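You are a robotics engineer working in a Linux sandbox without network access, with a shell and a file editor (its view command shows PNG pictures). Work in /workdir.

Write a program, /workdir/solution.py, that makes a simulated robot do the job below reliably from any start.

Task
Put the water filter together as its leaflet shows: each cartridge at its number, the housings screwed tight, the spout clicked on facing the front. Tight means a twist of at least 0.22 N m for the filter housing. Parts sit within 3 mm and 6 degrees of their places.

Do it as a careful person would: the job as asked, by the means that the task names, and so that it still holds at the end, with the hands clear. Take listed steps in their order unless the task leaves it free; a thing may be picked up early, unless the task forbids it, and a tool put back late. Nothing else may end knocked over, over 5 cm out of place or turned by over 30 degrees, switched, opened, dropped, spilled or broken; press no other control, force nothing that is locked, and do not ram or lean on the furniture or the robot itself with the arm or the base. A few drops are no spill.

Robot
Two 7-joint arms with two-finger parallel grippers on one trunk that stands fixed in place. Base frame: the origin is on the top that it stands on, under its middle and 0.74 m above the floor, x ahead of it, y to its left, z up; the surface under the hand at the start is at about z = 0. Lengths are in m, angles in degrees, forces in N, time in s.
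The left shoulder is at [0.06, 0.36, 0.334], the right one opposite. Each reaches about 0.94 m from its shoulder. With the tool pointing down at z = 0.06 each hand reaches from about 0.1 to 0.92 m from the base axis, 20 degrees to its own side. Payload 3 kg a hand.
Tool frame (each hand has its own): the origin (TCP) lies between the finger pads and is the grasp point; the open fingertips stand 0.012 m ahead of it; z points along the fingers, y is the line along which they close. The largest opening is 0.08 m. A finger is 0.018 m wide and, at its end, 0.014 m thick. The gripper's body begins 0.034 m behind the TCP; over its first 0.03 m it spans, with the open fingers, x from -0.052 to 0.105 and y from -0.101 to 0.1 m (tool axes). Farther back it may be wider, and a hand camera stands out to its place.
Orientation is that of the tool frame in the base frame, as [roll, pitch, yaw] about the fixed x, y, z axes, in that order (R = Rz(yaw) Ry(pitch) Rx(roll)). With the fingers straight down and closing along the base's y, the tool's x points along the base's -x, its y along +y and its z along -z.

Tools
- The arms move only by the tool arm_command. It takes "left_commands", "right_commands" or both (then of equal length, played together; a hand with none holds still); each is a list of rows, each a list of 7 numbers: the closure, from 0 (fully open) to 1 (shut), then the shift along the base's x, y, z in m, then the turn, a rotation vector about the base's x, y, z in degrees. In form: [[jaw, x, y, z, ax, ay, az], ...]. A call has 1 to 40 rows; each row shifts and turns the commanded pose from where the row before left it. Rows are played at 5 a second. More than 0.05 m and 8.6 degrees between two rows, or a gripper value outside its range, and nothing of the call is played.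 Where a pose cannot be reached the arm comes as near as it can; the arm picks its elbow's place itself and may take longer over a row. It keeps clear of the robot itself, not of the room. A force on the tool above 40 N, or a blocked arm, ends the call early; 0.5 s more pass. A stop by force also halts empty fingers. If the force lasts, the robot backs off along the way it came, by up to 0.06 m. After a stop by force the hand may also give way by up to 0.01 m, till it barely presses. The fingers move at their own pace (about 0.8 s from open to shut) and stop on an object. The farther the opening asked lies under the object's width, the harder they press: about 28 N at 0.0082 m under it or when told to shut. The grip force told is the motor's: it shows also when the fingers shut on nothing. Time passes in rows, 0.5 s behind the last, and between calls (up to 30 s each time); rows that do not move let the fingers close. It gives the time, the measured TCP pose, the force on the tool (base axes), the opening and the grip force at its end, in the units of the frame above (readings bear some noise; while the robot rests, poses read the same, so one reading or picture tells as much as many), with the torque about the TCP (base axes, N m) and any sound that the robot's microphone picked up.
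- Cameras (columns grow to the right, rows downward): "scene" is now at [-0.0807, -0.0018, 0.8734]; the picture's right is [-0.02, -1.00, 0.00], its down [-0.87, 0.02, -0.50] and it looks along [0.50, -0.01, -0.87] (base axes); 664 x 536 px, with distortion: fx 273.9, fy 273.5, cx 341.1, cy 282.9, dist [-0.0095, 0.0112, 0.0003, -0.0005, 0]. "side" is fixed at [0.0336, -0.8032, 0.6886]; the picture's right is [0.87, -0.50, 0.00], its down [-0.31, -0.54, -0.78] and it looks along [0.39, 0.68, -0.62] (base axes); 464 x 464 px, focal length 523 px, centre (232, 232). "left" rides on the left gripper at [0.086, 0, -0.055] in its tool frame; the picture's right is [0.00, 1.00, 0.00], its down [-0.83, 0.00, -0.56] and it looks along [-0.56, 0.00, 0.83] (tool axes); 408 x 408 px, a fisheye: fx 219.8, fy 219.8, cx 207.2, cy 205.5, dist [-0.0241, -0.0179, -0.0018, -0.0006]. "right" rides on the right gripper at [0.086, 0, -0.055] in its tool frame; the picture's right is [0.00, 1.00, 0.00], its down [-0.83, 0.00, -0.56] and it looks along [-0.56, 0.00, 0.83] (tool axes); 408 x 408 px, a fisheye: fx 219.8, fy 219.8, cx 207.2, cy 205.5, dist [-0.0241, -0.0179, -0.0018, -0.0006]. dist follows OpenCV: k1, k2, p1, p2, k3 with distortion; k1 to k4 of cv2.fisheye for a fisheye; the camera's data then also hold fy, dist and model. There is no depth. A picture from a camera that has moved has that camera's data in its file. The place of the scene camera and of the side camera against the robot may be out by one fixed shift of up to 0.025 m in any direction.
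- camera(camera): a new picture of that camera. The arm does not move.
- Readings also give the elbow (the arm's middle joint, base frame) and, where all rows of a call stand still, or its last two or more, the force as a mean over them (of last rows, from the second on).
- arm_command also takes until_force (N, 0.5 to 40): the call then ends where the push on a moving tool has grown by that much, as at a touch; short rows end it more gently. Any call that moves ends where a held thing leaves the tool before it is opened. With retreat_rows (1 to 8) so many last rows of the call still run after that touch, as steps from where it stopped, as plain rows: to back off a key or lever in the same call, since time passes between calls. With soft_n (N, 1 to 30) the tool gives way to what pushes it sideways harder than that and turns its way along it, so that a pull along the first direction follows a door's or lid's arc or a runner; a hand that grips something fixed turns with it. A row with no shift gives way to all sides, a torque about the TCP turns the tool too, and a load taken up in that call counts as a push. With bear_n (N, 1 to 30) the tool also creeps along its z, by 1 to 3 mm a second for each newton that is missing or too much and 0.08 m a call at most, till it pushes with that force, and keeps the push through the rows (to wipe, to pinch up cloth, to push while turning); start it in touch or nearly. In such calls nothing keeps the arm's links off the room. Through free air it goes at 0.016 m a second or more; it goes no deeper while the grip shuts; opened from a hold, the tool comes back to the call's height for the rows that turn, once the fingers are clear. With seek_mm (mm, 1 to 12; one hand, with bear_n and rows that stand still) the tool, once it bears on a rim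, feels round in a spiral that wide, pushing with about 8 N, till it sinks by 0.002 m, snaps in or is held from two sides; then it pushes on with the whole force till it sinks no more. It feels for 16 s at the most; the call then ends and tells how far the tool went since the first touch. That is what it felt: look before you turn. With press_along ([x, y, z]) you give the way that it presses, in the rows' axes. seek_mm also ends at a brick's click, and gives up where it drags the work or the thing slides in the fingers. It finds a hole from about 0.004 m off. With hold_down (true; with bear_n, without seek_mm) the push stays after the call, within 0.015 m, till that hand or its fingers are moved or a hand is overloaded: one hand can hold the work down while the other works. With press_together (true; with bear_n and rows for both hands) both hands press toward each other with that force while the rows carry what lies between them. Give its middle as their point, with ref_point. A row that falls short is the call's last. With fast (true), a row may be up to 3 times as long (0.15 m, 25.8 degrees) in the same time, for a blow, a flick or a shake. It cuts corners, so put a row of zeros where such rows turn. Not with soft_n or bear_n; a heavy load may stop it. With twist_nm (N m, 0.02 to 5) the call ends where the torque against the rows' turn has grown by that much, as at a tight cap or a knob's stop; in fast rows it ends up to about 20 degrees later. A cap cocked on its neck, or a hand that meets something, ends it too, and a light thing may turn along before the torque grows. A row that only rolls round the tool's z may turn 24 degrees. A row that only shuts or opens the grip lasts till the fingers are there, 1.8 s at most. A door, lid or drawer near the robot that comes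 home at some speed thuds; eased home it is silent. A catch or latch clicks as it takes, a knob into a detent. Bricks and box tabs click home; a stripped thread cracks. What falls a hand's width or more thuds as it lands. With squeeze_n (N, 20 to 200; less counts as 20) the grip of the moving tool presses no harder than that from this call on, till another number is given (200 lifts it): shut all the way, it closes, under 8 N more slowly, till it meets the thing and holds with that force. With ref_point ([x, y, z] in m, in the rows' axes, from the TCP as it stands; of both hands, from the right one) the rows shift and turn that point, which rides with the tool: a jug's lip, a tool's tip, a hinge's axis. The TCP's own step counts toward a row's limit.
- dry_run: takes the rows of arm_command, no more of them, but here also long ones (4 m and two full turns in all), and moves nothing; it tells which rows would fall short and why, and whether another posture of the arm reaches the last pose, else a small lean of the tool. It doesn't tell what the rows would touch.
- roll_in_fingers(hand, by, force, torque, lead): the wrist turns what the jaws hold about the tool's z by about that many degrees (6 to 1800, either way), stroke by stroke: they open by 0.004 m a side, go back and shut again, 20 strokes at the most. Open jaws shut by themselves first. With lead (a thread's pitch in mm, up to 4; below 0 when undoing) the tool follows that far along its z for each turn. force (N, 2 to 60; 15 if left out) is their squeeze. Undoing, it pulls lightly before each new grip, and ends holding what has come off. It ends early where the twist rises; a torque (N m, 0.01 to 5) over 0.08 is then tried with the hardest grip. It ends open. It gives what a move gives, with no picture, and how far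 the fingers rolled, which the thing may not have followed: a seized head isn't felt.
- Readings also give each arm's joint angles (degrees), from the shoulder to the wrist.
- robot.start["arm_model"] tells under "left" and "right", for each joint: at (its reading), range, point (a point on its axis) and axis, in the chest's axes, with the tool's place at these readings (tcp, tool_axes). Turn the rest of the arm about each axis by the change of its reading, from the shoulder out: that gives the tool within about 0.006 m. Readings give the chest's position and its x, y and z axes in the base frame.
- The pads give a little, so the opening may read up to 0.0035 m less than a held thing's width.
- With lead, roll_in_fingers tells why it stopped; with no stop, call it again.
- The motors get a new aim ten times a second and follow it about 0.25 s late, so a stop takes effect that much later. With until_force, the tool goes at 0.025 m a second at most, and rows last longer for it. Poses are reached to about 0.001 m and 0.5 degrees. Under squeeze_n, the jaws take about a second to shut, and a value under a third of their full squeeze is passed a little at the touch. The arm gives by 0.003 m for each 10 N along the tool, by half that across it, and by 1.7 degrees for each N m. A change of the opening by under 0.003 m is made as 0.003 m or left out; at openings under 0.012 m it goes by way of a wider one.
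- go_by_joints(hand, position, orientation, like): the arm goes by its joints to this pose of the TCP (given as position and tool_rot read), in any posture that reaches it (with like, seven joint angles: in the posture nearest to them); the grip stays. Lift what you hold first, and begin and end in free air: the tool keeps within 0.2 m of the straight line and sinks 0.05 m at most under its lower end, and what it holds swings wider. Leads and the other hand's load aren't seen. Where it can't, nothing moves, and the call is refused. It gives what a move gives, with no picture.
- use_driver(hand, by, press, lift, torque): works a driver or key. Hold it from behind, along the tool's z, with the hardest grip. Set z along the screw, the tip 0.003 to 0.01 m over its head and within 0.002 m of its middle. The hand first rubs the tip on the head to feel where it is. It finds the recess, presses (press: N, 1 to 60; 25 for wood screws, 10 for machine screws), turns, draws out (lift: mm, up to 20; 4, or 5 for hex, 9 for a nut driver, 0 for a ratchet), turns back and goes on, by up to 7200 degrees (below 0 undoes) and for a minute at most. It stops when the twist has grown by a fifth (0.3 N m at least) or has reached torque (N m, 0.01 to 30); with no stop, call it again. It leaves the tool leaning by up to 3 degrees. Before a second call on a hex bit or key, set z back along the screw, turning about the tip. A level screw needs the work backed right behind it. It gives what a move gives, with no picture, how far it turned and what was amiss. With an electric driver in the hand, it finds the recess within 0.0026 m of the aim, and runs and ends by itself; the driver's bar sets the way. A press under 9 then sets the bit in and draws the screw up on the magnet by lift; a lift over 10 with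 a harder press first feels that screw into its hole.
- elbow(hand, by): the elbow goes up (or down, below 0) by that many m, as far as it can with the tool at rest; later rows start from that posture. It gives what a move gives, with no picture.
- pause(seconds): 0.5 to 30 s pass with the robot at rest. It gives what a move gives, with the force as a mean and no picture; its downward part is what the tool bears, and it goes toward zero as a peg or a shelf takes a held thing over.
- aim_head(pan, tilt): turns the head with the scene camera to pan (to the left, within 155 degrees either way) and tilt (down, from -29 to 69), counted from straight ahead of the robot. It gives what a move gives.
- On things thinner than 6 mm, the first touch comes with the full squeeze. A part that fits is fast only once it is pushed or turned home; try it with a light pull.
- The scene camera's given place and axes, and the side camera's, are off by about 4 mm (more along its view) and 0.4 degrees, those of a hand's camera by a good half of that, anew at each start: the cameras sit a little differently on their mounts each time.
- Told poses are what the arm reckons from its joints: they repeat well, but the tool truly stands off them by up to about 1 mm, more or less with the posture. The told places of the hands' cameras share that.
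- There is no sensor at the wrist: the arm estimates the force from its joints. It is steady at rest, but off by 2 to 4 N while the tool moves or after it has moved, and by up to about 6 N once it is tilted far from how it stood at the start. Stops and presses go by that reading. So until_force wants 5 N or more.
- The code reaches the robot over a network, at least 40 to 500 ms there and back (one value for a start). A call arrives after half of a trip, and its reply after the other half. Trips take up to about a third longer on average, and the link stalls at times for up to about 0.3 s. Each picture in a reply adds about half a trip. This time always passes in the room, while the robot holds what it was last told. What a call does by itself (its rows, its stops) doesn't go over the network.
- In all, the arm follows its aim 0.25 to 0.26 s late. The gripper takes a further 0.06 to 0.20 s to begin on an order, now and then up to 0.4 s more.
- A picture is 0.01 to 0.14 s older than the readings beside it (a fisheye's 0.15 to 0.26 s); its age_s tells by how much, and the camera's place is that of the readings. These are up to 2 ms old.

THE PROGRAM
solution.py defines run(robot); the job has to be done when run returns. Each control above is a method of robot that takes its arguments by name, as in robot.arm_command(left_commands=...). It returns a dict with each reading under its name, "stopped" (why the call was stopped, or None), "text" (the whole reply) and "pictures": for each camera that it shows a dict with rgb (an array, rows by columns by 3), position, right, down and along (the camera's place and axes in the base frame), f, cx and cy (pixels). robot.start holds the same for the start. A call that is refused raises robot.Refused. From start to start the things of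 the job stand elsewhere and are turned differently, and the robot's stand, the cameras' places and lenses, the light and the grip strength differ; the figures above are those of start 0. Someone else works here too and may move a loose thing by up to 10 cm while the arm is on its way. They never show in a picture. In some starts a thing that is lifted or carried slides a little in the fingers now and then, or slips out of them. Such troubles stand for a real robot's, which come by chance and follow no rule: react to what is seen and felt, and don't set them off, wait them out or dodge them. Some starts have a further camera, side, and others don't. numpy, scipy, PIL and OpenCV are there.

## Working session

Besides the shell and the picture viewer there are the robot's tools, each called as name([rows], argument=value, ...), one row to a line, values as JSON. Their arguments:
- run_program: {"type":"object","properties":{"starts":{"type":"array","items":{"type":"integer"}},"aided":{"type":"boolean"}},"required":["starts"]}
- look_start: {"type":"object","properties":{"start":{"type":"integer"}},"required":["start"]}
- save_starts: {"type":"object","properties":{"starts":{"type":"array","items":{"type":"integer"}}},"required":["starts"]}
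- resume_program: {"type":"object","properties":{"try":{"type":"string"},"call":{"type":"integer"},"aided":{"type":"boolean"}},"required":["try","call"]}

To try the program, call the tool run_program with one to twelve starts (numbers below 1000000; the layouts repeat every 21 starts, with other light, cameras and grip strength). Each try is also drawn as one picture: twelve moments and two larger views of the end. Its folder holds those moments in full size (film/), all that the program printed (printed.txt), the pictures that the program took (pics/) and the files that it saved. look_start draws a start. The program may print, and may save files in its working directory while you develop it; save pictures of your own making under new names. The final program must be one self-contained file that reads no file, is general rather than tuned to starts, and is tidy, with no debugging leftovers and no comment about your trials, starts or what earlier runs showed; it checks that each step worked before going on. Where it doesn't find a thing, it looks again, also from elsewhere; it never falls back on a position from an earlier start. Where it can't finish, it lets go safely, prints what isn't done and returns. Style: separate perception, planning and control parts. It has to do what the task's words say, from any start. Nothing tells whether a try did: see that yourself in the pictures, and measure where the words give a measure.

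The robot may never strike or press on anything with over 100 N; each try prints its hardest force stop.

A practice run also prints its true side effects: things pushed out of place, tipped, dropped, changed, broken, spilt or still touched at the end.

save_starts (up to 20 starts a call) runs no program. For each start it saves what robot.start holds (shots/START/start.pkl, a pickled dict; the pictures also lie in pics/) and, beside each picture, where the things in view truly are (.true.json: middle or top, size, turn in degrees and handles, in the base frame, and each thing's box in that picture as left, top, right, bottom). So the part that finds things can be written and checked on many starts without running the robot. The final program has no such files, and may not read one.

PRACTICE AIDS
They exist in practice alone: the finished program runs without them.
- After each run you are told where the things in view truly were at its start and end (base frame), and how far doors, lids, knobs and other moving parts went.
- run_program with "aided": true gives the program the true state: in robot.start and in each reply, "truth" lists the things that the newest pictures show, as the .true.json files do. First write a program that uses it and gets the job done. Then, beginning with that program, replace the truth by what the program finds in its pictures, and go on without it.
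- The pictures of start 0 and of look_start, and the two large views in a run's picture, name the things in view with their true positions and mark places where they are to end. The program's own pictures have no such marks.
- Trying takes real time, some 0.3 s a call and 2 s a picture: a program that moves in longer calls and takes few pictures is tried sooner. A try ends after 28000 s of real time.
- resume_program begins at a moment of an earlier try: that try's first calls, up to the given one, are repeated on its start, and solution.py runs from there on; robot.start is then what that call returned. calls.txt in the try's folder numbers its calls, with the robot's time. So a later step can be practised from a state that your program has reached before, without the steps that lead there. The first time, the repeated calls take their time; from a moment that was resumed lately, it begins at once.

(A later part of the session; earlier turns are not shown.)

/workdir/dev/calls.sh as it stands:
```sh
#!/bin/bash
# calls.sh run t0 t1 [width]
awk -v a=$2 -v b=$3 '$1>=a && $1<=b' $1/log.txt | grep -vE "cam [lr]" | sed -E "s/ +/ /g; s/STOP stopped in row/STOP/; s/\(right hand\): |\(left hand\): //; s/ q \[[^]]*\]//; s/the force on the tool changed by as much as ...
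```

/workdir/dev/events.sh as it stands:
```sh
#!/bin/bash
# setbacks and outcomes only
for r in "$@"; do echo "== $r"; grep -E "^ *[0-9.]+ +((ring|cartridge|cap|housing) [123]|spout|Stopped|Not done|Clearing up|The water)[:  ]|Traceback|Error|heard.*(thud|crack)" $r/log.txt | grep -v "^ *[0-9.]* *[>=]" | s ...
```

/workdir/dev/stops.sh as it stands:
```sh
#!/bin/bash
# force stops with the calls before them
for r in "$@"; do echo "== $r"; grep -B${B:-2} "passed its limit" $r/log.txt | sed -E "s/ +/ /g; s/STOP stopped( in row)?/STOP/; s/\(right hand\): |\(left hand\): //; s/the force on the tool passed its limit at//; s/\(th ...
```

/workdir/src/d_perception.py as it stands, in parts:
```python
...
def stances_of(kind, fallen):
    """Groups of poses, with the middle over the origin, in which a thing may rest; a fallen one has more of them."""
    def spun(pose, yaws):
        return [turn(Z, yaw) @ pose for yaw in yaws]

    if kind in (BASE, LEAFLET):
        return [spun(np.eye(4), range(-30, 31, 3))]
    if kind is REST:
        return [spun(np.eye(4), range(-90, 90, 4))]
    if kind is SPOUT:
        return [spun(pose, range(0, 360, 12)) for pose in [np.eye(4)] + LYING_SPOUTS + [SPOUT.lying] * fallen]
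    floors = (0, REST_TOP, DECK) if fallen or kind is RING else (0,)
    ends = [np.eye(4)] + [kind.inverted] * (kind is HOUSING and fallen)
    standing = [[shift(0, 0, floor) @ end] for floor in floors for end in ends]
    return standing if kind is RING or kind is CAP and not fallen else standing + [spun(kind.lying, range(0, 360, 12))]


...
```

View /workdir/v/a.png

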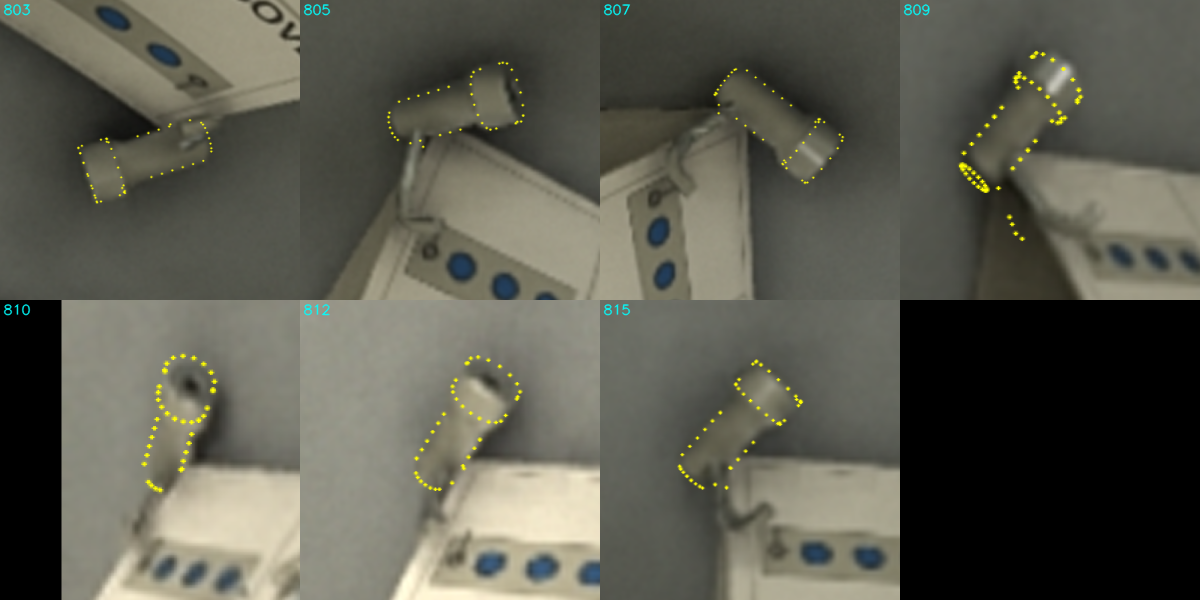

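```bash
cd /workdir && sed -i 's/ + LYING_SPOUTS + \[SPOUT.lying\] \* fallen\]/ + LYING_SPOUTS]/' src/d_perception.py && grep -n "LYING_SPOUTS" src/d_perception.py && ./build.sh dev/wrap.py && rm -rf /tmp/src_055 && cp -r src /tmp/src_055 && df -h /workdir | tail -1
```

```text
371:        return [spun(pose, range(0, 360, 12)) for pose in [np.eye(4)] + LYING_SPOUTS]
2540 solution.py
/dev/vda        252G   11G   71G  14% /
```

run_program(starts=[63,64,65,66,67,68,69,70,71,72], aided=true)

```text
start 63: the program ran to its end; ended at 1068 s after 605 calls; force stops 0; side effects: none; picture: runs/055_start63/film.png
truly, at the start (base frame, m): sealing ring middle [0.368, 0.168, 0.021], turned -93.0 degrees; sediment cartridge middle [0.361, 0.303, 0.048], turned -61.0 degrees; end cap middle [0.376, -0.506, 0.007], turned 13.0 degrees; sealing ring middle [0.44, 0.164, 0.021], turned -93.0 degrees; carbon cartridge middle [0.291, 0.144, 0.048], turned -48.0 degrees; end cap middle [0.478, -0.432, 0.007], turned 24.0 degrees; sealing ring middle [0.512, 0.16, 0.021], turned -93.0 degrees; block cartridge middle [0.491, 0.348, 0.048], turned 77.0 degrees; end cap middle [0.236, -0.396, 0.007], turned -145.0 degrees; filter housing middle [0.242, -0.228, 0.052], turned -92.0 degrees; filter housing middle [0.409, -0.342, 0.026], turned -133.0 degrees; filter housing middle [0.531, -0.291, 0.052], turned -93.0 degrees; filter spout middle [0.506, -0.052, 0.031], turned -126.0 degrees; filter leaflet middle [0.695, -0.046, 0.133], turned -92.0 degrees; seal rest middle [0.44, 0.164, 0.009], turned -93.0 degrees; water filter base middle [0.37, -0.093, 0.03], turned -90.0 degrees
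truly, at the end (base frame, m): sealing ring middle [0.369, -0.163, 0.04], turned -66.0 degrees; sediment cartridge middle [0.37, 0.017, 0.086], turned -107.0 degrees; end cap middle [0.37, -0.073, 0.132], turned 57.0 degrees; sealing ring middle [0.37, -0.073, 0.04], turned -166.0 degrees; carbon cartridge middle [0.37, -0.073, 0.086], turned -79.0 degrees; end cap middle [0.37, 0.016, 0.132], turned 112.0 degrees; sealing ring middle [0.37, 0.017, 0.04], turned -125.0 degrees; block cartridge middle [0.369, -0.163, 0.086], turned -2.0 degrees; end cap middle [0.369, -0.164, 0.132], turned -133.0 degrees; filter housing middle [0.37, -0.074, 0.095], turned -99.0 degrees; filter housing middle [0.369, -0.164, 0.095], turned 42.0 degrees; filter housing middle [0.371, 0.016, 0.095], turned -57.0 degrees; filter spout middle [0.344, -0.227, 0.069], turned -91.0 degrees; seal rest middle [0.44, 0.164, 0.009], turned -93.0 degrees

start 64: the program ran to its end; ended at 1125 s after 636 calls; force stops 0; side effects: none; picture: runs/055_start64/film.png
truly, at the start (base frame, m): sealing ring middle [0.305, 0.334, 0.021], turned -90.0 degrees; sediment cartridge middle [0.482, 0.476, 0.048], turned 4.0 degrees; end cap middle [0.392, -0.191, 0.007], turned -169.0 degrees; sealing ring middle [0.377, 0.334, 0.021], turned -90.0 degrees; carbon cartridge middle [0.221, 0.409, 0.048], turned -56.0 degrees; end cap middle [0.205, -0.322, 0.007], turned -39.0 degrees; sealing ring middle [0.449, 0.333, 0.021], turned -90.0 degrees; block cartridge middle [0.328, 0.419, 0.048], turned -41.0 degrees; end cap middle [0.532, -0.186, 0.007], turned 53.0 degrees; filter housing middle [0.191, -0.11, 0.026], turned -18.0 degrees; filter housing middle [0.315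, -0.122, 0.052], turned -59.0 degrees; filter housing middle [0.562, -0.051, 0.052], turned -45.0 degrees; filter spout middle [0.452, 0.036, 0.01], turned -83.0 degrees; filter leaflet middle [0.638, 0.23, 0.133], turned -87.0 degrees; water filter base middle [0.32, 0.107, 0.03], turned -90.0 degrees; seal rest middle [0.377, 0.334, 0.009], turned -90.0 degrees
truly, at the end (base frame, m): sealing ring middle [0.321, 0.032, 0.04], turned -65.0 degrees; sediment cartridge middle [0.321, 0.212, 0.086], turned -28.0 degrees; end cap middle [0.321, 0.122, 0.132], turned -124.0 degrees; sealing ring middle [0.321, 0.122, 0.04], turned -108.0 degrees; carbon cartridge middle [0.321, 0.122, 0.086], turned -119.0 degrees; end cap middle [0.321, 0.032, 0.132], turned -103.0 degrees; sealing ring middle [0.321, 0.212, 0.04], turned -27.0 degrees; block cartridge middle [0.321, 0.032, 0.086], turned -72.0 degrees; end cap middle [0.321, 0.213, 0.132], turned 113.0 degrees; filter housing middle [0.32, 0.032, 0.095], turned -38.0 degrees; filter housing middle [0.32, 0.212, 0.095], turned 25.0 degrees; filter housing middle [0.32, 0.122, 0.095], turned -7.0 degrees; filter spout middle [0.296, -0.031, 0.069], turned -92.0 degrees; seal rest middle [0.377, 0.334, 0.009], turned -90.0 degrees; filter leaflet middle [0.638, 0.23, 0.133], turned -87.0 degrees

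start 65: the program ran to its end; ended at 1406 s after 789 calls; force stops 1, the hardest at 62 N; side effects: none; picture: runs/055_start65/film.png
truly, at the start (base frame, m): sealing ring middle [0.186, 0.259, 0.021], turned -101.0 degrees; sediment cartridge middle [0.474, 0.326, 0.048], turned 49.0 degrees; end cap middle [0.154, -0.118, 0.007], turned 43.0 degrees; sealing ring middle [0.256, 0.245, 0.021], turned -101.0 degrees; carbon cartridge middle [0.253, 0.353, 0.048], turned 166.0 degrees; end cap middle [0.083, -0.119, 0.007], turned 63.0 degrees; sealing ring middle [0.327, 0.231, 0.021], turned -101.0 degrees; block cartridge middle [0.41, 0.416, 0.048], turned 170.0 degrees; end cap middle [0.263, -0.359, 0.007], turned 52.0 degrees; filter housing middle [0.241, -0.272, 0.052], turned -58.0 degrees; filter housing middle [0.341, -0.215, 0.026], turned 109.0 degrees; filter housing middle [0.439, -0.156, 0.052], turned -74.0 degrees; filter spout middle [0.409, -0.036, 0.01], turned 145.0 degrees; filter leaflet middle [0.6, 0.004, 0.133], turned -90.0 degrees; seal rest middle [0.256, 0.245, 0.009], turned -101.0 degrees; water filter base middle [0.27, 0.007, 0.03], turned -90.0 degrees
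truly, at the end (base frame, m): sealing ring middle [0.268, -0.067, 0.04], turned -47.0 degrees; sediment cartridge middle [0.263, 0.113, 0.086], turned 6.0 degrees; end cap middle [0.263, 0.113, 0.132], turned 180.0 degrees; sealing ring middle [0.266, 0.023, 0.04], turned 156.0 degrees; carbon cartridge middle [0.266, 0.023, 0.086], turned 149.0 degrees; end cap middle [0.267, -0.067, 0.132], turned 64.0 degrees; sealing ring middle [0.262, 0.113, 0.04], turned -68.0 degrees; block cartridge middle [0.267, -0.067, 0.086], turned 93.0 degrees; end cap middle [0.266, 0.023, 0.133], turned 81.0 degrees; filter housing middle [0.265, 0.023, 0.095], turned 52.0 degrees; filter housing middle [0.267, -0.067, 0.095], turned -86.0 degrees; filter housing middle [0.263, 0.113, 0.095], turned -21.0 degrees; filter spout middle [0.244, -0.131, 0.069], turned -89.0 degrees; seal rest middle [0.255, 0.244, 0.009], turned -101.0 degrees

start 66: the program ran to its end; ended at 1079 s after 457 calls; force stops 0; side effects: none; picture: runs/055_start66/film.png
truly, at the start (base frame, m): sealing ring middle [0.269, 0.235, 0.021], turned -93.0 degrees; sediment cartridge middle [0.413, 0.331, 0.048], turned 11.0 degrees; end cap middle [0.044, -0.223, 0.007], turned 152.0 degrees; sealing ring middle [0.341, 0.231, 0.021], turned -93.0 degrees; carbon cartridge middle [0.302, 0.325, 0.048], turned -59.0 degrees; end cap middle [0.123, -0.11, 0.007], turned -20.0 degrees; sealing ring middle [0.413, 0.227, 0.021], turned -93.0 degrees; block cartridge middle [0.288, 0.446, 0.048], turned -33.0 degrees; end cap middle [0.4, -0.336, 0.007], turned -166.0 degrees; filter housing middle [0.227, -0.272, 0.026], turned 55.0 degrees; filter housing middle [0.346,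 -0.267, 0.052], turned -94.0 degrees; filter housing middle [0.448, -0.231, 0.026], turned -147.0 degrees; filter spout middle [0.403, -0.076, 0.031], turned 172.0 degrees; filter leaflet middle [0.578, 0.09, 0.133], turned -86.0 degrees; seal rest middle [0.341, 0.231, 0.009], turned -93.0 degrees
truly, at the end (base frame, m): sealing ring middle [0.27, -0.068, 0.041], turned -45.0 degrees; sediment cartridge middle [0.27, 0.111, 0.086], turned -21.0 degrees; end cap middle [0.054, -0.239, 0.007], turned 136.0 degrees; sealing ring middle [0.271, 0.112, 0.041], turned -112.0 degrees; carbon cartridge middle [0.27, 0.022, 0.086], turned -104.0 degrees; end cap middle [0.269, 0.022, 0.132], turned -64.0 degrees; sealing ring middle [0.27, 0.021, 0.041], turned -140.0 degrees; block cartridge middle [0.27, -0.069, 0.086], turned -61.0 degrees; end cap middle [0.271, 0.111, 0.132], turned -136.0 degrees; filter housing middle [0.227, -0.272, 0.026], turned 55.0 degrees; filter housing middle [0.346, -0.267, 0.052], turned -94.0 degrees; filter housing middle [0.448, -0.231, 0.026], turned -147.0 degrees; filter spout middle [0.403, -0.076, 0.031], turned 172.0 degrees; seal rest middle [0.341, 0.231, 0.009], turned -93.0 degrees; filter leaflet middle [0.578, 0.09, 0.133], turned -86.0 degrees

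start 67: the program ran to its end; ended at 1052 s after 605 calls; force stops 1, the hardest at 45 N; side effects: none; picture: runs/055_start67/film.png
truly, at the start (base frame, m): sealing ring middle [0.306, 0.205, 0.021], turned -98.0 degrees; sediment cartridge middle [0.327, 0.286, 0.048], turned -117.0 degrees; end cap middle [0.228, -0.319, 0.007], turned 23.0 degrees; sealing ring middle [0.377, 0.195, 0.021], turned -98.0 degrees; carbon cartridge middle [0.181, 0.282, 0.048], turned -48.0 degrees; end cap middle [0.539, -0.387, 0.007], turned -62.0 degrees; sealing ring middle [0.449, 0.185, 0.021], turned -98.0 degrees; block cartridge middle [0.365, 0.357, 0.048], turned -131.0 degrees; end cap middle [0.446, -0.358, 0.007], turned 153.0 degrees; filter housing middle [0.201, -0.185, 0.052], turned -113.0 degrees; filter housing middle [0.308, -0.313, 0.052], turned -47.0 degrees; filter housing middle [0.439, -0.209, 0.026], turned 94.0 degrees; filter spout middle [0.462, -0.002, 0.031], turned -172.0 degrees; filter leaflet middle [0.618, 0.085, 0.133], turned -90.0 degrees; seal rest middle [0.377, 0.195, 0.009], turned -98.0 degrees; water filter base middle [0.32, -0.043, 0.03], turned -90.0 degrees
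truly, at the end (base frame, m): sealing ring middle [0.318, -0.118, 0.04], turned -66.0 degrees; sediment cartridge middle [0.319, 0.062, 0.086], turned -119.0 degrees; end cap middle [0.319, -0.118, 0.132], turned 41.0 degrees; sealing ring middle [0.32, -0.027, 0.04], turned -144.0 degrees; carbon cartridge middle [0.319, -0.028, 0.086], turned -109.0 degrees; end cap middle [0.319, 0.063, 0.132], turned 10.0 degrees; sealing ring middle [0.32, 0.063, 0.041], turned -127.0 degrees; block cartridge middle [0.319, -0.118, 0.086], turned 140.0 degrees; end cap middle [0.318, -0.028, 0.132], turned -164.0 degrees; filter housing middle [0.319, -0.028, 0.095], turned -136.0 degrees; filter housing middle [0.319, 0.062, 0.095], turned 6.0 degrees; filter housing middle [0.319, -0.118, 0.095], turned -53.0 degrees; filter spout middle [0.294, -0.182, 0.069], turned -90.0 degrees; seal rest middle [0.377, 0.195, 0.009], turned -98.0 degrees

start 68: the program ran to its end; ended at 1177 s after 620 calls; force stops 0; side effects: none; picture: runs/055_start68/film.png
truly, at the start (base frame, m): sealing ring middle [0.327, 0.199, 0.021], turned -91.0 degrees; sediment cartridge middle [0.413, 0.285, 0.048], turned -106.0 degrees; end cap middle [0.241, -0.348, 0.007], turned 11.0 degrees; sealing ring middle [0.399, 0.198, 0.021], turned -91.0 degrees; carbon cartridge middle [0.236, 0.307, 0.048], turned 165.0 degrees; end cap middle [0.187, -0.227, 0.007], turned 93.0 degrees; sealing ring middle [0.471, 0.197, 0.021], turned -91.0 degrees; block cartridge middle [0.332, 0.479, 0.048], turned 36.0 degrees; end cap middle [0.218, -0.506, 0.007], turned 27.0 degrees; filter housing middle [0.299, -0.277, 0.052], turned -105.0 degrees; filter housing middle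 [0.387, -0.263, 0.052], turned -87.0 degrees; filter housing middle [0.518, -0.205, 0.026], turned 15.0 degrees; filter spout middle [0.485, -0.11, 0.031], turned -143.0 degrees; filter leaflet middle [0.641, 0.067, 0.133], turned -91.0 degrees; seal rest middle [0.399, 0.198, 0.009], turned -91.0 degrees
truly, at the end (base frame, m): sealing ring middle [0.319, -0.118, 0.04], turned -96.0 degrees; sediment cartridge middle [0.318, 0.063, 0.086], turned -134.0 degrees; end cap middle [0.318, -0.028, 0.132], turned 71.0 degrees; sealing ring middle [0.318, -0.028, 0.04], turned -110.0 degrees; carbon cartridge middle [0.319, -0.028, 0.086], turned 165.0 degrees; end cap middle [0.32, -0.117, 0.132], turned 107.0 degrees; sealing ring middle [0.318, 0.063, 0.04], turned -114.0 degrees; block cartridge middle [0.319, -0.118, 0.086], turned -100.0 degrees; end cap middle [0.317, 0.063, 0.132], turned 89.0 degrees; filter housing middle [0.318, -0.028, 0.095], turned -157.0 degrees; filter housing middle [0.318, 0.062, 0.095], turned -48.0 degrees; filter housing middle [0.319, -0.118, 0.095], turned -34.0 degrees; filter spout middle [0.295, -0.182, 0.069], turned -89.0 degrees; seal rest middle [0.398, 0.198, 0.009], turned -91.0 degrees

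start 69: the program ran to its end; ended at 1044 s after 615 calls; force stops 0; side effects: none; picture: runs/055_start69/film.png
truly, at the start (base frame, m): sealing ring middle [0.348, 0.234, 0.021], turned -85.0 degrees; sediment cartridge middle [0.427, 0.334, 0.048], turned -76.0 degrees; end cap middle [0.498, -0.352, 0.007], turned 72.0 degrees; sealing ring middle [0.42, 0.24, 0.021], turned -85.0 degrees; carbon cartridge middle [0.234, 0.316, 0.048], turned -31.0 degrees; end cap middle [0.635, -0.157, 0.007], turned -26.0 degrees; sealing ring middle [0.492, 0.246, 0.021], turned -85.0 degrees; block cartridge middle [0.349, 0.391, 0.048], turned 83.0 degrees; end cap middle [0.415, -0.38, 0.007], turned -49.0 degrees; filter housing middle [0.232, -0.232, 0.052], turned -115.0 degrees; filter housing middle [0.365, -0.285, 0.052], turned -80.0 degrees; filter housing middle [0.461, -0.212, 0.026], turned 92.0 degrees; filter spout middle [0.467, -0.044, 0.01], turned 158.0 degrees; filter leaflet middle [0.649, 0.1, 0.133], turned -93.0 degrees; seal rest middle [0.42, 0.24, 0.009], turned -85.0 degrees; water filter base middle [0.32, 0.007, 0.03], turned -90.0 degrees
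truly, at the end (base frame, m): sealing ring middle [0.32, -0.068, 0.04], turned -107.0 degrees; sediment cartridge middle [0.32, 0.112, 0.086], turned -106.0 degrees; end cap middle [0.32, 0.113, 0.132], turned 132.0 degrees; sealing ring middle [0.319, 0.111, 0.041], turned -116.0 degrees; carbon cartridge middle [0.32, 0.022, 0.086], turned -29.0 degrees; end cap middle [0.32, -0.069, 0.132], turned 64.0 degrees; sealing ring middle [0.319, 0.022, 0.04], turned -137.0 degrees; block cartridge middle [0.32, -0.069, 0.086], turned -24.0 degrees; end cap middle [0.321, 0.022, 0.132], turned -4.0 degrees; filter housing middle [0.32, 0.022, 0.095], turned -136.0 degrees; filter housing middle [0.32, 0.112, 0.095], turned -9.0 degrees; filter housing middle [0.32, -0.068, 0.095], turned -36.0 degrees; filter spout middle [0.296, -0.131, 0.069], turned -92.0 degrees; seal rest middle [0.419, 0.239, 0.009], turned -86.0 degrees

start 70: the program ran to its end; ended at 1172 s after 657 calls; force stops 0; side effects: none; picture: runs/055_start70/film.png
truly, at the start (base frame, m): sealing ring middle [0.275, 0.283, 0.021], turned -82.0 degrees; sediment cartridge middle [0.395, 0.422, 0.048], turned -88.0 degrees; end cap middle [0.107, -0.231, 0.007], turned -65.0 degrees; sealing ring middle [0.346, 0.293, 0.021], turned -82.0 degrees; carbon cartridge middle [0.185, 0.289, 0.048], turned -98.0 degrees; end cap middle [0.541, -0.142, 0.007], turned -134.0 degrees; sealing ring middle [0.417, 0.303, 0.021], turned -82.0 degrees; block cartridge middle [0.214, 0.582, 0.048], turned -137.0 degrees; end cap middle [0.193, -0.401, 0.007], turned 121.0 degrees; filter housing middle [0.218, -0.206, 0.026], turned 134.0 degrees; filter housing middle [0.345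, -0.167, 0.052], turned -84.0 degrees; filter housing middle [0.459, -0.16, 0.052], turned -94.0 degrees; filter spout middle [0.427, 0.091, 0.031], turned -167.0 degrees; filter leaflet middle [0.592, 0.185, 0.133], turned -91.0 degrees; seal rest middle [0.346, 0.293, 0.009], turned -82.0 degrees
truly, at the end (base frame, m): sealing ring middle [0.268, -0.018, 0.04], turned -30.0 degrees; sediment cartridge middle [0.27, 0.162, 0.086], turned -178.0 degrees; sealing ring middle [0.268, 0.073, 0.04], turned -95.0 degrees; carbon cartridge middle [0.269, 0.073, 0.086], turned -114.0 degrees; end cap middle [0.27, 0.163, 0.132], turned -119.0 degrees; sealing ring middle [0.27, 0.162, 0.04], turned -50.0 degrees; block cartridge middle [0.267, -0.017, 0.086], turned 163.0 degrees; end cap middle [0.269, 0.073, 0.132], turned 94.0 degrees; filter housing middle [0.268, -0.017, 0.095], turned -130.0 degrees; filter housing middle [0.269, 0.073, 0.095], turned -61.0 degrees; filter housing middle [0.27, 0.163, 0.095], turned -41.0 degrees; filter spout middle [0.243, -0.081, 0.069], turned -91.0 degrees; filter leaflet middle [0.592, 0.185, 0.133], turned -91.0 degrees; seal rest middle [0.346, 0.294, 0.009], turned -82.0 degrees

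start 71: the program ran to its end; ended at 1080 s after 643 calls; force stops 0; side effects: none; picture: runs/055_start71/film.png
truly, at the start (base frame, m): sealing ring middle [0.295, 0.202, 0.021], turned -96.0 degrees; sediment cartridge middle [0.295, 0.301, 0.048], turned -93.0 degrees; end cap middle [0.131, -0.156, 0.007], turned -155.0 degrees; sealing ring middle [0.366, 0.194, 0.021], turned -96.0 degrees; carbon cartridge middle [0.177, 0.238, 0.048], turned -86.0 degrees; end cap middle [0.336, -0.477, 0.007], turned 13.0 degrees; sealing ring middle [0.438, 0.186, 0.021], turned -96.0 degrees; block cartridge middle [0.32, 0.466, 0.048], turned -117.0 degrees; end cap middle [0.241, -0.408, 0.007], turned -20.0 degrees; filter housing middle [0.234, -0.308, 0.026], turned -45.0 degrees; filter housing middle [0.336, -0.278, 0.052], turned -89.0 degrees; filter housing middle [0.454, -0.227, 0.052], turned -47.0 degrees; filter spout middle [0.409, -0.097, 0.031], turned 169.0 degrees; seal rest middle [0.366, 0.194, 0.009], turned -96.0 degrees; filter leaflet middle [0.61, 0.049, 0.133], turned -91.0 degrees
truly, at the end (base frame, m): sealing ring middle [0.27, -0.117, 0.04], turned -43.0 degrees; sediment cartridge middle [0.27, 0.063, 0.086], turned -124.0 degrees; end cap middle [0.27, -0.118, 0.132], turned -154.0 degrees; sealing ring middle [0.269, -0.028, 0.04], turned -111.0 degrees; carbon cartridge middle [0.27, -0.028, 0.086], turned -56.0 degrees; end cap middle [0.27, 0.064, 0.133], turned 86.0 degrees; sealing ring middle [0.27, 0.062, 0.041], turned -172.0 degrees; block cartridge middle [0.27, -0.118, 0.086], turned -165.0 degrees; end cap middle [0.27, -0.027, 0.132], turned 42.0 degrees; filter housing middle [0.27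, -0.118, 0.095], turned -35.0 degrees; filter housing middle [0.27, -0.028, 0.095], turned -49.0 degrees; filter housing middle [0.27, 0.062, 0.095], turned 10.0 degrees; filter spout middle [0.245, -0.182, 0.069], turned -89.0 degrees; seal rest middle [0.366, 0.194, 0.009], turned -96.0 degrees

start 72: the program ran to its end; ended at 1190 s after 703 calls; force stops 0; side effects: none; picture: runs/055_start72/film.png
truly, at the start (base frame, m): sealing ring middle [0.368, 0.232, 0.021], turned -89.0 degrees; sediment cartridge middle [0.471, 0.339, 0.048], turned -115.0 degrees; end cap middle [0.285, -0.307, 0.007], turned -173.0 degrees; sealing ring middle [0.44, 0.234, 0.021], turned -89.0 degrees; carbon cartridge middle [0.298, 0.299, 0.048], turned -84.0 degrees; end cap middle [0.175, -0.29, 0.007], turned 140.0 degrees; sealing ring middle [0.512, 0.236, 0.021], turned -89.0 degrees; block cartridge middle [0.306, 0.396, 0.048], turned 128.0 degrees; end cap middle [0.448, -0.44, 0.007], turned -54.0 degrees; filter housing middle [0.226, -0.214, 0.052], turned -98.0 degrees; filter housing middle [0.438, -0.265, 0.052], turned -99.0 degrees; filter housing middle [0.558, -0.246, 0.026], turned 124.0 degrees; filter spout middle [0.518, 0.024, 0.031], turned -170.0 degrees; filter leaflet middle [0.69, 0.113, 0.133], turned -89.0 degrees; seal rest middle [0.44, 0.234, 0.009], turned -89.0 degrees; water filter base middle [0.37, 0.007, 0.03], turned -90.0 degrees
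truly, at the end (base frame, m): sealing ring middle [0.369, -0.069, 0.04], turned -114.0 degrees; sediment cartridge middle [0.369, 0.112, 0.086], turned -143.0 degrees; end cap middle [0.369, 0.023, 0.132], turned -158.0 degrees; sealing ring middle [0.368, 0.023, 0.04], turned -179.0 degrees; carbon cartridge middle [0.369, 0.022, 0.086], turned -117.0 degrees; end cap middle [0.371, -0.068, 0.132], turned 111.0 degrees; sealing ring middle [0.367, 0.112, 0.04], turned -112.0 degrees; block cartridge middle [0.37, -0.068, 0.086], turned 143.0 degrees; end cap middle [0.369, 0.112, 0.132], turned -33.0 degrees; filter housing middle [0.369, 0.022, 0.095], turned 139.0 degrees; filter housing middle [0.368, 0.112, 0.095], turned -44.0 degrees; filter housing middle [0.369, -0.068, 0.095], turned -43.0 degrees; filter spout middle [0.346, -0.132, 0.069], turned -90.0 degrees; seal rest middle [0.437, 0.234, 0.009], turned -89.0 degrees
```

```bash
cd /workdir && dev/events.sh runs/055_*; dev/stops.sh runs/055_* | cut -c1-260
```

```text
== runs/055_start63
 658.5 housing 1: the housing is not down and tight
1068.2 The water filter is put together.
== runs/055_start64
1125.2 The water filter is put together.
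== runs/055_start65
 500.2 cap 3: the cap has moved
 841.1 housing 2: the base is not where it was
1405.8 The water filter is put together.
== runs/055_start66
 485.6 cap 3: the right arm cannot make its reach
 618.0 cap 3: no cap is within reach
 678.3 cap 3: no cap is within reach
 717.3 cap 3: no cap is within reach
 762.3 cap 3: no cap is within reach
 844.0 cap 3: the left hand was stopped: the arm was blocked (arm near the robot's body)
 894.0 cap 3: there is no clear way for the right arm
 997.2 cap 3: go_by_joints was refused: it found no way there; nothing moved
 997.2 cap 3: no cap is within reach
1074.2 cap 3: the right arm cannot make its reach
1074.2 Stopped: Setback('cap 3 could not be fitted')
1078.8 Not done: cap 3, housing 1, housing 2, housing 3, spout
== runs/055_start67
 442.1 cap 3: the housing has moved
 810.1 housing 2: the housing is not down and tight
1052.1 The water filter is put together.
== runs/055_start68
1176.9 The water filter is put together.
== runs/055_start69
1037.5 spout: the spout does not face the front
1043.7 The water filter is put together.
== runs/055_start70
 887.5 . #514 go_ r -> [ 412.6 -274.7 173.3] [-178.9 -46.4 127.1] F [ 0.7 -3.2 1.9] Mz -0.16 gap 10.1 0.1 STOP the held thing left the tool
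 887.5 housing 3: the right arm was stopped: the held thing left the tool
1171.9 The water filter is put together.
== runs/055_start71
1023.8 spout: the right hand was stopped: the arm was blocked (forearm on something outside)
1033.3 spout: the right hand was stopped: the arm was blocked (forearm on something outside)
1080.4 The water filter is put together.
== runs/055_start72
 278.4 cartridge 2: the left hand was stopped: the held thing left the tool
 338.8 cartridge 2: the right hand was stopped: the held thing left the tool
 491.0 . #319 arm r 10 x [ 0. 0. 150. 0. 0. 0.] -> [ 449.2 -440.2 158.4] [ 180. 0. -164.8] F [-0.9 -1.9 -0.7] Mz -0.01 gap 0.0 12.6 STOP the held thin
 491.0 cap 1: the right hand was stopped: the held thing left the tool
1190.0 The water filter is put together.
== runs/055_start63
== runs/055_start64
== runs/055_start65
 820.6 . #478 arm l 4 x [0. 0. -6.7 0] {until_force: 9} -> [271.5 21.2 226.7] [-179.8 14.9 44.7] F [1.7 1.6 0.2] Mz 0.09 gap 51.1 37.7 
 822.4 . #479 arm l 16 x [0. 0. -76. 0] {until_force: 12} -> [272. 21.4 212.] [179.8 14.9 44.9] F [0. 0.3 0.5] Mz 0.0 gap 51.1 38.4 STOP 6 the force on the tool changed b
 827.5 . #480 arm l 5 x [0] {bear_n: 12, seek_mm: 4, press_along: [0, 0, -1]} -> [279.2 22.6 147.4] [179.2 12.7 45.1] F [-0.1 6.6 2.9] Mz 0.03 gap 51.5 38.1 STOP 5  62 N 
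== runs/055_start66
== runs/055_start67
 783.9 . #463 arm l 1 x [0] {squeeze_n: 40} -> [318.8 -27.6 137.3] [180. -0.2 -150.1] F [-0.8 0.4 -0.4] Mz -0.05 gap 51.5 28.5 
 790.4 . #464 arm l 23 x [0. 0. -1.1 -0.4 -0.2 -134.] {twist_nm: 0.45} -> [319.7 -26.9 136.2] [-180. -0.1 75.6] F [3.2 -4. -1.] Mz 0.09 gap 51.3 28.7 
 791.8 . #465 arm l 3 x [0] -> [319.6 -26.9 136.1] [-180. -0.1 75.5] F [-1.6 0.6 -0.9] Mz 0.13 gap 58.5 0.1 STOP 2  45 N 
== runs/055_start68
== runs/055_start69
== runs/055_start70
== runs/055_start71
== runs/055_start72
```

```bash
cd /workdir && cat src/c_robot.py
```

```text
# ======================================================================================
# Model of the robot
# ======================================================================================

def row_of_balls(start, end, radius, count):
    return np.c_[np.linspace(start, end, count), np.full(count, radius)]


HAND_BALLS = np.vstack(
    [row_of_balls((x, -0.09, -0.045), (x, 0.09, -0.045), 0.012, 11) for x in (-0.011, 0.011)]
    + [row_of_balls((0, -0.076, -0.075), (0, 0.076, -0.075), 0.029, 7),
       row_of_balls((0, -0.06, -0.125), (0, 0.06, -0.125), 0.028, 2),
       row_of_balls((0.04, 0, -0.088), (0.075, 0, -0.075), 0.014, 3),
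       (0.095, 0, -0.061, 0.02)]
    + [row_of_balls((-0.041, y, -0.054), (-0.041, y, -0.074), 0.013, 2) for y in (-0.008, 0.008)])
COARSE_HAND = np.vstack([row_of_balls((0, -0.076, -0.06), (0, 0.076, -0.06), 0.028, 5),
                         row_of_balls((0, -0.07, -0.105), (0, 0.07, -0.105), 0.03, 2),
                         [(-0.036, 0, -0.062, 0.022), (0.055, 0, -0.083, 0.018), (0.095, 0, -0.061, 0.02)]])
FINGER_BALLS = np.array([(x, y, z, 0.005) for x in (-0.0045, 0.0045)
                         for y, z in ((0.005, 0.007), (0.0115, 0.007), (0.005, -0.002), (0.014, -0.003),
                                      (0.007, -0.011), (0.019, -0.012), (0.025, -0.021), (0.014, -0.022))])
PEDESTAL = np.vstack([ring_of(12) * 0.073, ring_of(12) * 0.06 + 0.14 * Z, grid((-0.15,), (-0.05, 0.05), 0.09)]
                     + [grid((x,), (-y, y), z) for x, y in ((0.008, 0.094), (-0.008, 0.095), (-0.15, 0.07))
                        for z in (0, 0.014)])
POST = [Drum(0.049, 0, 0.06), Drum(0.03, 0, 0.09), Block((-0.11, -0.025, 0.086), (0.073, 0.025, 0.108)),
        Rod((0, 0, 0.1), (-0.1, 0, 0.85), 0.018), Rod((-0.1, 0, 0.8), (-0.1, 0, 0.9), 0.09)]
STAND_BALLS = np.vstack([row_of_balls((0, 0, 0.02), (0, 0, 0.14), 0.075, 3), (-0.08, 0, 0.04, 0.09)]
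                        + [row_of_balls((0, y, 0.005), (-0.06, y, 0.005), 0.028, 3) for y in (-0.075, 0.075)])
POST_BALLS = np.vstack([row_of_balls((0, 0, 0.01), (0, 0, 0.05), 0.058, 2),
                        row_of_balls((-0.1, 0, 0.1), (0.06, 0, 0.1), 0.035, 6),
                        row_of_balls((0, 0, 0.1), (-0.06, 0, 0.55), 0.025, 15)])


def finger_balls(gap):
    one = FINGER_BALLS + (0, gap / 2, 0, 0)
    return np.vstack([one, one * (1, -1, 1, 1)])


class Arm:
    """Kinematics of one arm, and its body as a set of balls."""

    def __init__(self, hand, start):
        model = start["arm_model"][hand]
        chest = frame(start["chest position"], np.transpose(start["chest axes"]))
        self.axis = unit(np.array(model["axis"]) @ chest[:3, :3].T)
        self.point = carry(chest, np.array(model["point"]))
        self.at = np.array(model["at"])
        self.low, self.high = np.transpose(model["range"])
        self.tool = chest @ frame(model["tcp"], Rotation.from_matrix(np.transpose(model["tool_axes"])).as_matrix())
        self.roll_sense = np.sign(self.axis[6] @ self.tool[:3, 2])
        self.skew = np.cross(np.eye(3), self.axis[:, None])
        self.shoulder = self.point[1]
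        self.pedestal = Hull(PEDESTAL + self.shoulder * (1, 1, 0))
        self.link_of_ball, self.balls = self._body()

    def _body(self):
        shoulder, elbow, wrist, side = self.point[1], self.point[3], self.point[4], self.axis
        upper = unit(self.point[2] - shoulder)
        fore = side[4] * np.sign(side[4] @ (wrist - elbow))
        tcp, along = self.tool[:3, 3], self.tool[:3, 2]
        body = [(0, shoulder - 0.075 * side[1], 0.056), (0, shoulder - 0.03 * side[1], 0.06),
                (0, shoulder - 0.06 * Z - 0.04 * side[1], 0.058), (0, shoulder - 0.12 * Z, 0.06),
                (0, shoulder - 0.17 * Z, 0.06),
                (1, shoulder + 0.03 * side[1], 0.058), (1, shoulder + 0.075 * side[1], 0.056),
                (1, shoulder + 0.06 * upper + 0.04 * side[1], 0.058), (1, shoulder + 0.12 * upper, 0.058),
                (1, shoulder + 0.17 * upper, 0.058),
                (2, shoulder + 0.22 * upper, 0.06), (2, shoulder + 0.26 * upper, 0.055),
                (2, elbow + 0.02 * side[3], 0.055), (2, elbow + 0.06 * side[3], 0.053),
                (3, elbow - 0.02 * side[3], 0.055), (3, elbow - 0.06 * side[3], 0.053),
                (3, wrist - 0.33 * fore, 0.055), (3, wrist - 0.28 * fore, 0.057),
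                (4, wrist - 0.22 * fore, 0.056), (4, wrist - 0.18 * fore + 0.04 * side[5], 0.046),
                (4, wrist - 0.125 * fore + 0.068 * side[5], 0.042), (4, wrist - 0.065 * fore + 0.078 * side[5], 0.044),
                (4, wrist + 0.03 * side[5], 0.052), (4, wrist + 0.08 * side[5], 0.05),
                (5, wrist - 0.008 * side[5], 0.052), (5, tcp - 0.245 * along, 0.047), (5, tcp - 0.2 * along, 0.047),
                (6, tcp - 0.165 * along, 0.046), (6, tcp - 0.135 * along, 0.046)]
        return np.array([b[0] for b in body]), np.array([[*b[1], b[2]] for b in body])

    def links(self, joints):
        angle = np.radians(np.atleast_2d(joints) - self.at)[..., None, None]
        rotation = np.eye(3) + np.sin(angle) * self.skew + (1 - np.cos(angle)) * (self.skew @ self.skew)
        links = np.zeros(rotation.shape[:2] + (4, 4))
        links[..., :3, :3], links[..., 3, 3] = rotation, 1
        links[..., :3, 3] = self.point - (rotation @ self.point[..., None])[..., 0]
        for joint in range(1, 7):
            links[:, joint] = links[:, joint - 1] @ links[:, joint]
        return links

    def tool_poses(self, joints):
        return self.links(joints)[:, 6] @ self.tool

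    def placed_balls(self, joints, tool_balls):
        """Middles (postures x balls x 3) and radii of the arm's balls, followed by those that ride on the tool."""
        links = self.links(joints)
        placed = [carry(links[:, link], self.balls[self.link_of_ball == link, :3]) for link in range(7)]
        placed.append(carry(links[:, 6] @ self.tool, tool_balls[:, :3]))
        return np.concatenate(placed, axis=1), np.r_[self.balls[:, 3], tool_balls[:, 3]]

    def solve(self, goals, joints, rounds=30, margin=5.0):
        """Postures that reach the goals by the least joint motion from the given ones, and which of them do."""
        solutions = np.array(np.atleast_2d(joints), float)
        goals = np.broadcast_to(goals, (len(solutions), 4, 4))
        low, high = self.low + margin, self.high - margin
        open_cases, misses = np.arange(len(solutions)), np.zeros(len(solutions))
        for _ in range(rounds):
            joints = solutions[open_cases]
            links = self.links(joints)
            tool = links[:, 6] @ self.tool
            twist = rotation_vectors(goals[open_cases, :3, :3] @ tool[:, :3, :3].transpose(0, 2, 1))
            error = np.c_[goals[open_cases, :3, 3] - tool[:, :3, 3], 0.3 * twist]
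            misses[open_cases] = size = np.linalg.norm(error, axis=1)
            axes = (links[..., :3, :3] @ self.axis[..., None])[..., 0]
            points = (links[..., :3, :3] @ self.point[..., None])[..., 0] + links[..., :3, 3]
            jacobian = np.concatenate([np.cross(axes, tool[:, None, :3, 3] - points), 0.3 * axes], -1)
            pull = (jacobian @ error[..., None])[..., 0]
            jacobian *= ~((joints <= low) & (pull < 0) | (joints >= high) & (pull > 0))[..., None]
            normal = jacobian.transpose(0, 2, 1) @ jacobian + (1e-5 + 0.05 * size ** 2)[:, None, None] * np.eye(6)
            change = np.degrees(jacobian @ np.linalg.solve(normal, error[..., None]))[..., 0]
            change *= np.minimum(1, 25 / (np.abs(change).max(1, keepdims=True) + 1e-9))
            solutions[open_cases] = np.clip(joints + change, low, high)
            open_cases = open_cases[size > 3e-4]
            if not len(open_cases):
                break
        return solutions, misses < 1e-3
```

```bash
cd /workdir && dev/calls.sh runs/055_start66 450 500 330; grep -nE "> (pick_up|shove|set_down|survey|hand_over)|^ +cap at" runs/055_start66/log.txt | awk -F: '$1>380' | cut -c1-170 | head -50; for r in $(ls -d runs/0{4,5}*_start{3,24,45} 2>/dev/null); do echo $r; grep -E "> pick_up" $r/log.txt | sed -n 7,10p | cut -c1-150; done
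```

```text
 451.5 . #287 arm l 6 x [0. 0. -11.3 0] {until_force: 23} -> [270.4 20.8 141.3] [179.4 -15.1 135.] F [1.1 -4.4 1.9] Mz -0.08 gap 38.9 30.1 STOP 6 force
 452.9 . #288 arm l 3 x [0] -> [269.5 22.2 141.] [179.4 -15.1 135.] F [1.3 -2.4 1.] Mz 0.0 gap 57.1 0.1 
 454.2 . #289 arm l 3 x [12.8 -13.9 70] -> [282.4 8.5 211.4] [179.4 -15. 135.] F [-1.1 -2.4 -2.8] Mz 0.0 gap 57.1 0.1 
 454.2 > secure cap 2
 455.9 . #290 go_ l -> [269.4 21.7 193.3] [179.9 0.1 104.9] F [0.7 -1.1 1.3] Mz -0.02 gap 57.1 0.1 
 457.6 . #292 arm l 1 x [0] -> [269.4 21.6 193.1] [179.9 0. 105.1] F [0.7 -1.1 1.2] Mz -0.02 gap 0.0 23.5 
 459.6 . #293 arm l 7 x [-0.3 -0.2 -30.1 -0. 0.1 -0.1] {until_force: 9} -> [269.1 21.2 163.1] [179.9 0. 105.1] F [-0.4 -1.6 0.7] Mz -0.04 gap 0.0 23.4 
 461.9 . #294 arm l 9 x [0. 0. -17. 0] {until_force: 7} -> [269.1 21.2 151.5] [-180. 0. 105.1] F [0.1 -0.7 2.3] Mz -0.04 gap 0.0 23.7 STOP 8 force
 463.1 . #295 arm l 3 x [0. 0. 70] -> [268.7 21.9 221.1] [-180. 0.1 105.] F [-0.2 -0.2 1.3] Mz 0.04 gap 0.0 23.9 
 463.1 = gauge 0.5 (0.1s)
 463.1 > complete cap 3
 463.1 = next_pick <right [46.7 -218.4 17.5] tilt 38 yaw 75 cost 647> (11.6s)
 463.1 > pick_up <right [46.7 -218.4 17.5] tilt 38 yaw 75 cost 647>
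 476.2 . #296 arm r 1 x [0] -> [460. -420.2 359.7] [179.9 -22.2 -179.7] F [-0.3 0.8 -0.4] Mz 0.13 gap 57.1 0.0 
 479.0 . #297 go_ l -> [460.4 419.6 359.7] [180. -22. 179.9] F [-0.4 -2.1 0.5] Mz -0.04 gap 0.0 23.7 
 481.8 . #298 go_ r -> [323. -174. 188.7] [-174.3 -40.9 -146.4] F [1.1 0.5 -0.5] Mz -0.02 gap 57.1 0.1 
 483.7 . #299 go_ r -> [193.2 -116.7 158.2] [-178.9 -43.7 -124.5] F [0.8 -0.4 -1.5] Mz -0.14 gap 57.1 0.3 
 485.6 . #300 go_ r -> [76.4 -105.3 167.5] [179.9 -38. -104.9] F [-0.3 1. -0.6] Mz -0.02 gap 57.1 0.1 
 485.6 !! dry right hand would fall short: row 1 (row 1: the arm would meet the robots body; short by 0.01 m and 0.0 degrees; no clear posture reaches the last pose from here; it does with the tool turned by [-3.0, -11.0, 9.0] degrees about the base axes)
 485.6 cap 3: the right arm cannot make its reach
 485.6 > recover 
 485.6 = next_pick <left [74.3 -196.5 19.] tilt 38 yaw 32 cost 2118> (23.0s)
383: 421.0   > pick_up <left [ 124.9 -109.9   16.4] tilt 15 yaw 0 cost 319 q [ 41.   8.  33. 138.  16.  41.  62.]>
423: 463.1   > pick_up <right [  46.7 -218.4   17.5] tilt 38 yaw 75 cost 647 q [-48.  14. 129. 156.  -5.  71.  14.]>
444: 534.5   > survey 
464:          cap at [  44.9 -217.2   19.7] lean 90.0 | err [ 7.9  6.8 12.7] true tilt 0
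476: 603.0   > survey 
496:          cap at [  32.  -224.6    7. ] lean 0.0 | err [-5.  -0.6  0. ] true tilt 0
500: 618.0   > survey 
526:          cap at [  33.3 -224.2    7. ] lean 0.0 | err [-3.7 -0.2 -0. ] true tilt 0
530: 678.3   > survey 
546:          cap at [  35.6 -224.1    7. ] lean 0.0 | err [-1.4 -0.1 -0. ] true tilt 0
550: 717.3   > survey 
568:          cap at [  43.6 -219.3   19.7] lean 90.0 | err [ 6.6  4.7 12.7] true tilt 0
577:          cap at [  43.6 -219.3   19.7] lean 90.0 | err [ 6.6  4.7 12.7] true tilt 0
581: 762.3   > survey 
599:          cap at [  39.1 -223.4    7. ] lean 0.0 | err [ 2.1  0.6 -0. ] true tilt 0
611: 845.5   > survey 
631:          cap at [  34.6 -222.8    7. ] lean 0.0 | err [-2.4  1.2  0. ] true tilt 0
647: 944.2   > survey 
664:          cap at [  51.7 -240.     7. ] lean 0.0 | err [-2.3 -1.   0. ] true tilt 0
679: 997.2   > survey 
700:          cap at [  55.2 -237.1    7. ] lean 0.0 | err [ 1.2  1.9 -0. ] true tilt 0
703:1042.0   > pick_up <right [  56.4 -232.4   17.2] tilt 48 yaw 75 cost 639 q [ -7.  58.  86. 139. -35.  97.  45.]>
runs/041_start3
 408.6   > pick_up <right [ 399.  -336.1   14.5] tilt -0 yaw 90 cost 247 q [  9. -17.  -6. 167.  -4.  31. -84.]>
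 465.3   > pick_up <left [ 125.2 -109.2   16.4] tilt 15 yaw -0 cost 318 q [ 33.   8.  41. 138.  14.  41.  63.]>
 561.7   > pick_up <right [  48.2 -217.5   17.2] tilt 48 yaw 60 cost 533 q [ 31.   5.  39. 142.   6.  81.   9.]>
 646.1   > pick_up <right [ 346.4 -266.4   90.9] tilt 15 yaw 30 cost 213 q [ 10. -21.  11. 152.   1.  63. -11.]>
runs/049_start45
 457.3   > pick_up <right [284.9  47.2  65.1] tilt 3 yaw 111 cost 645 q [ 33.  -3.  29. 141.  -1.  44. -48.]>
 505.2   > pick_up <left [413.6 331.4  81.9] tilt 15 yaw -15 cost 191 q [  0. -10.   6. 143.  -1.  61.  -8.]>
1498.4   > pick_up <left [303.4 326.2  81.6] tilt 28 yaw 15 cost 254 q [ -2. -14.   0. 148.   7.  74.  10.]>
1595.6   > pick_up <left [289.4 446.7  81.6] tilt 28 yaw 15 cost 262 q [-11. -13.  -7. 147.  -3.  74.  -1.]>
```

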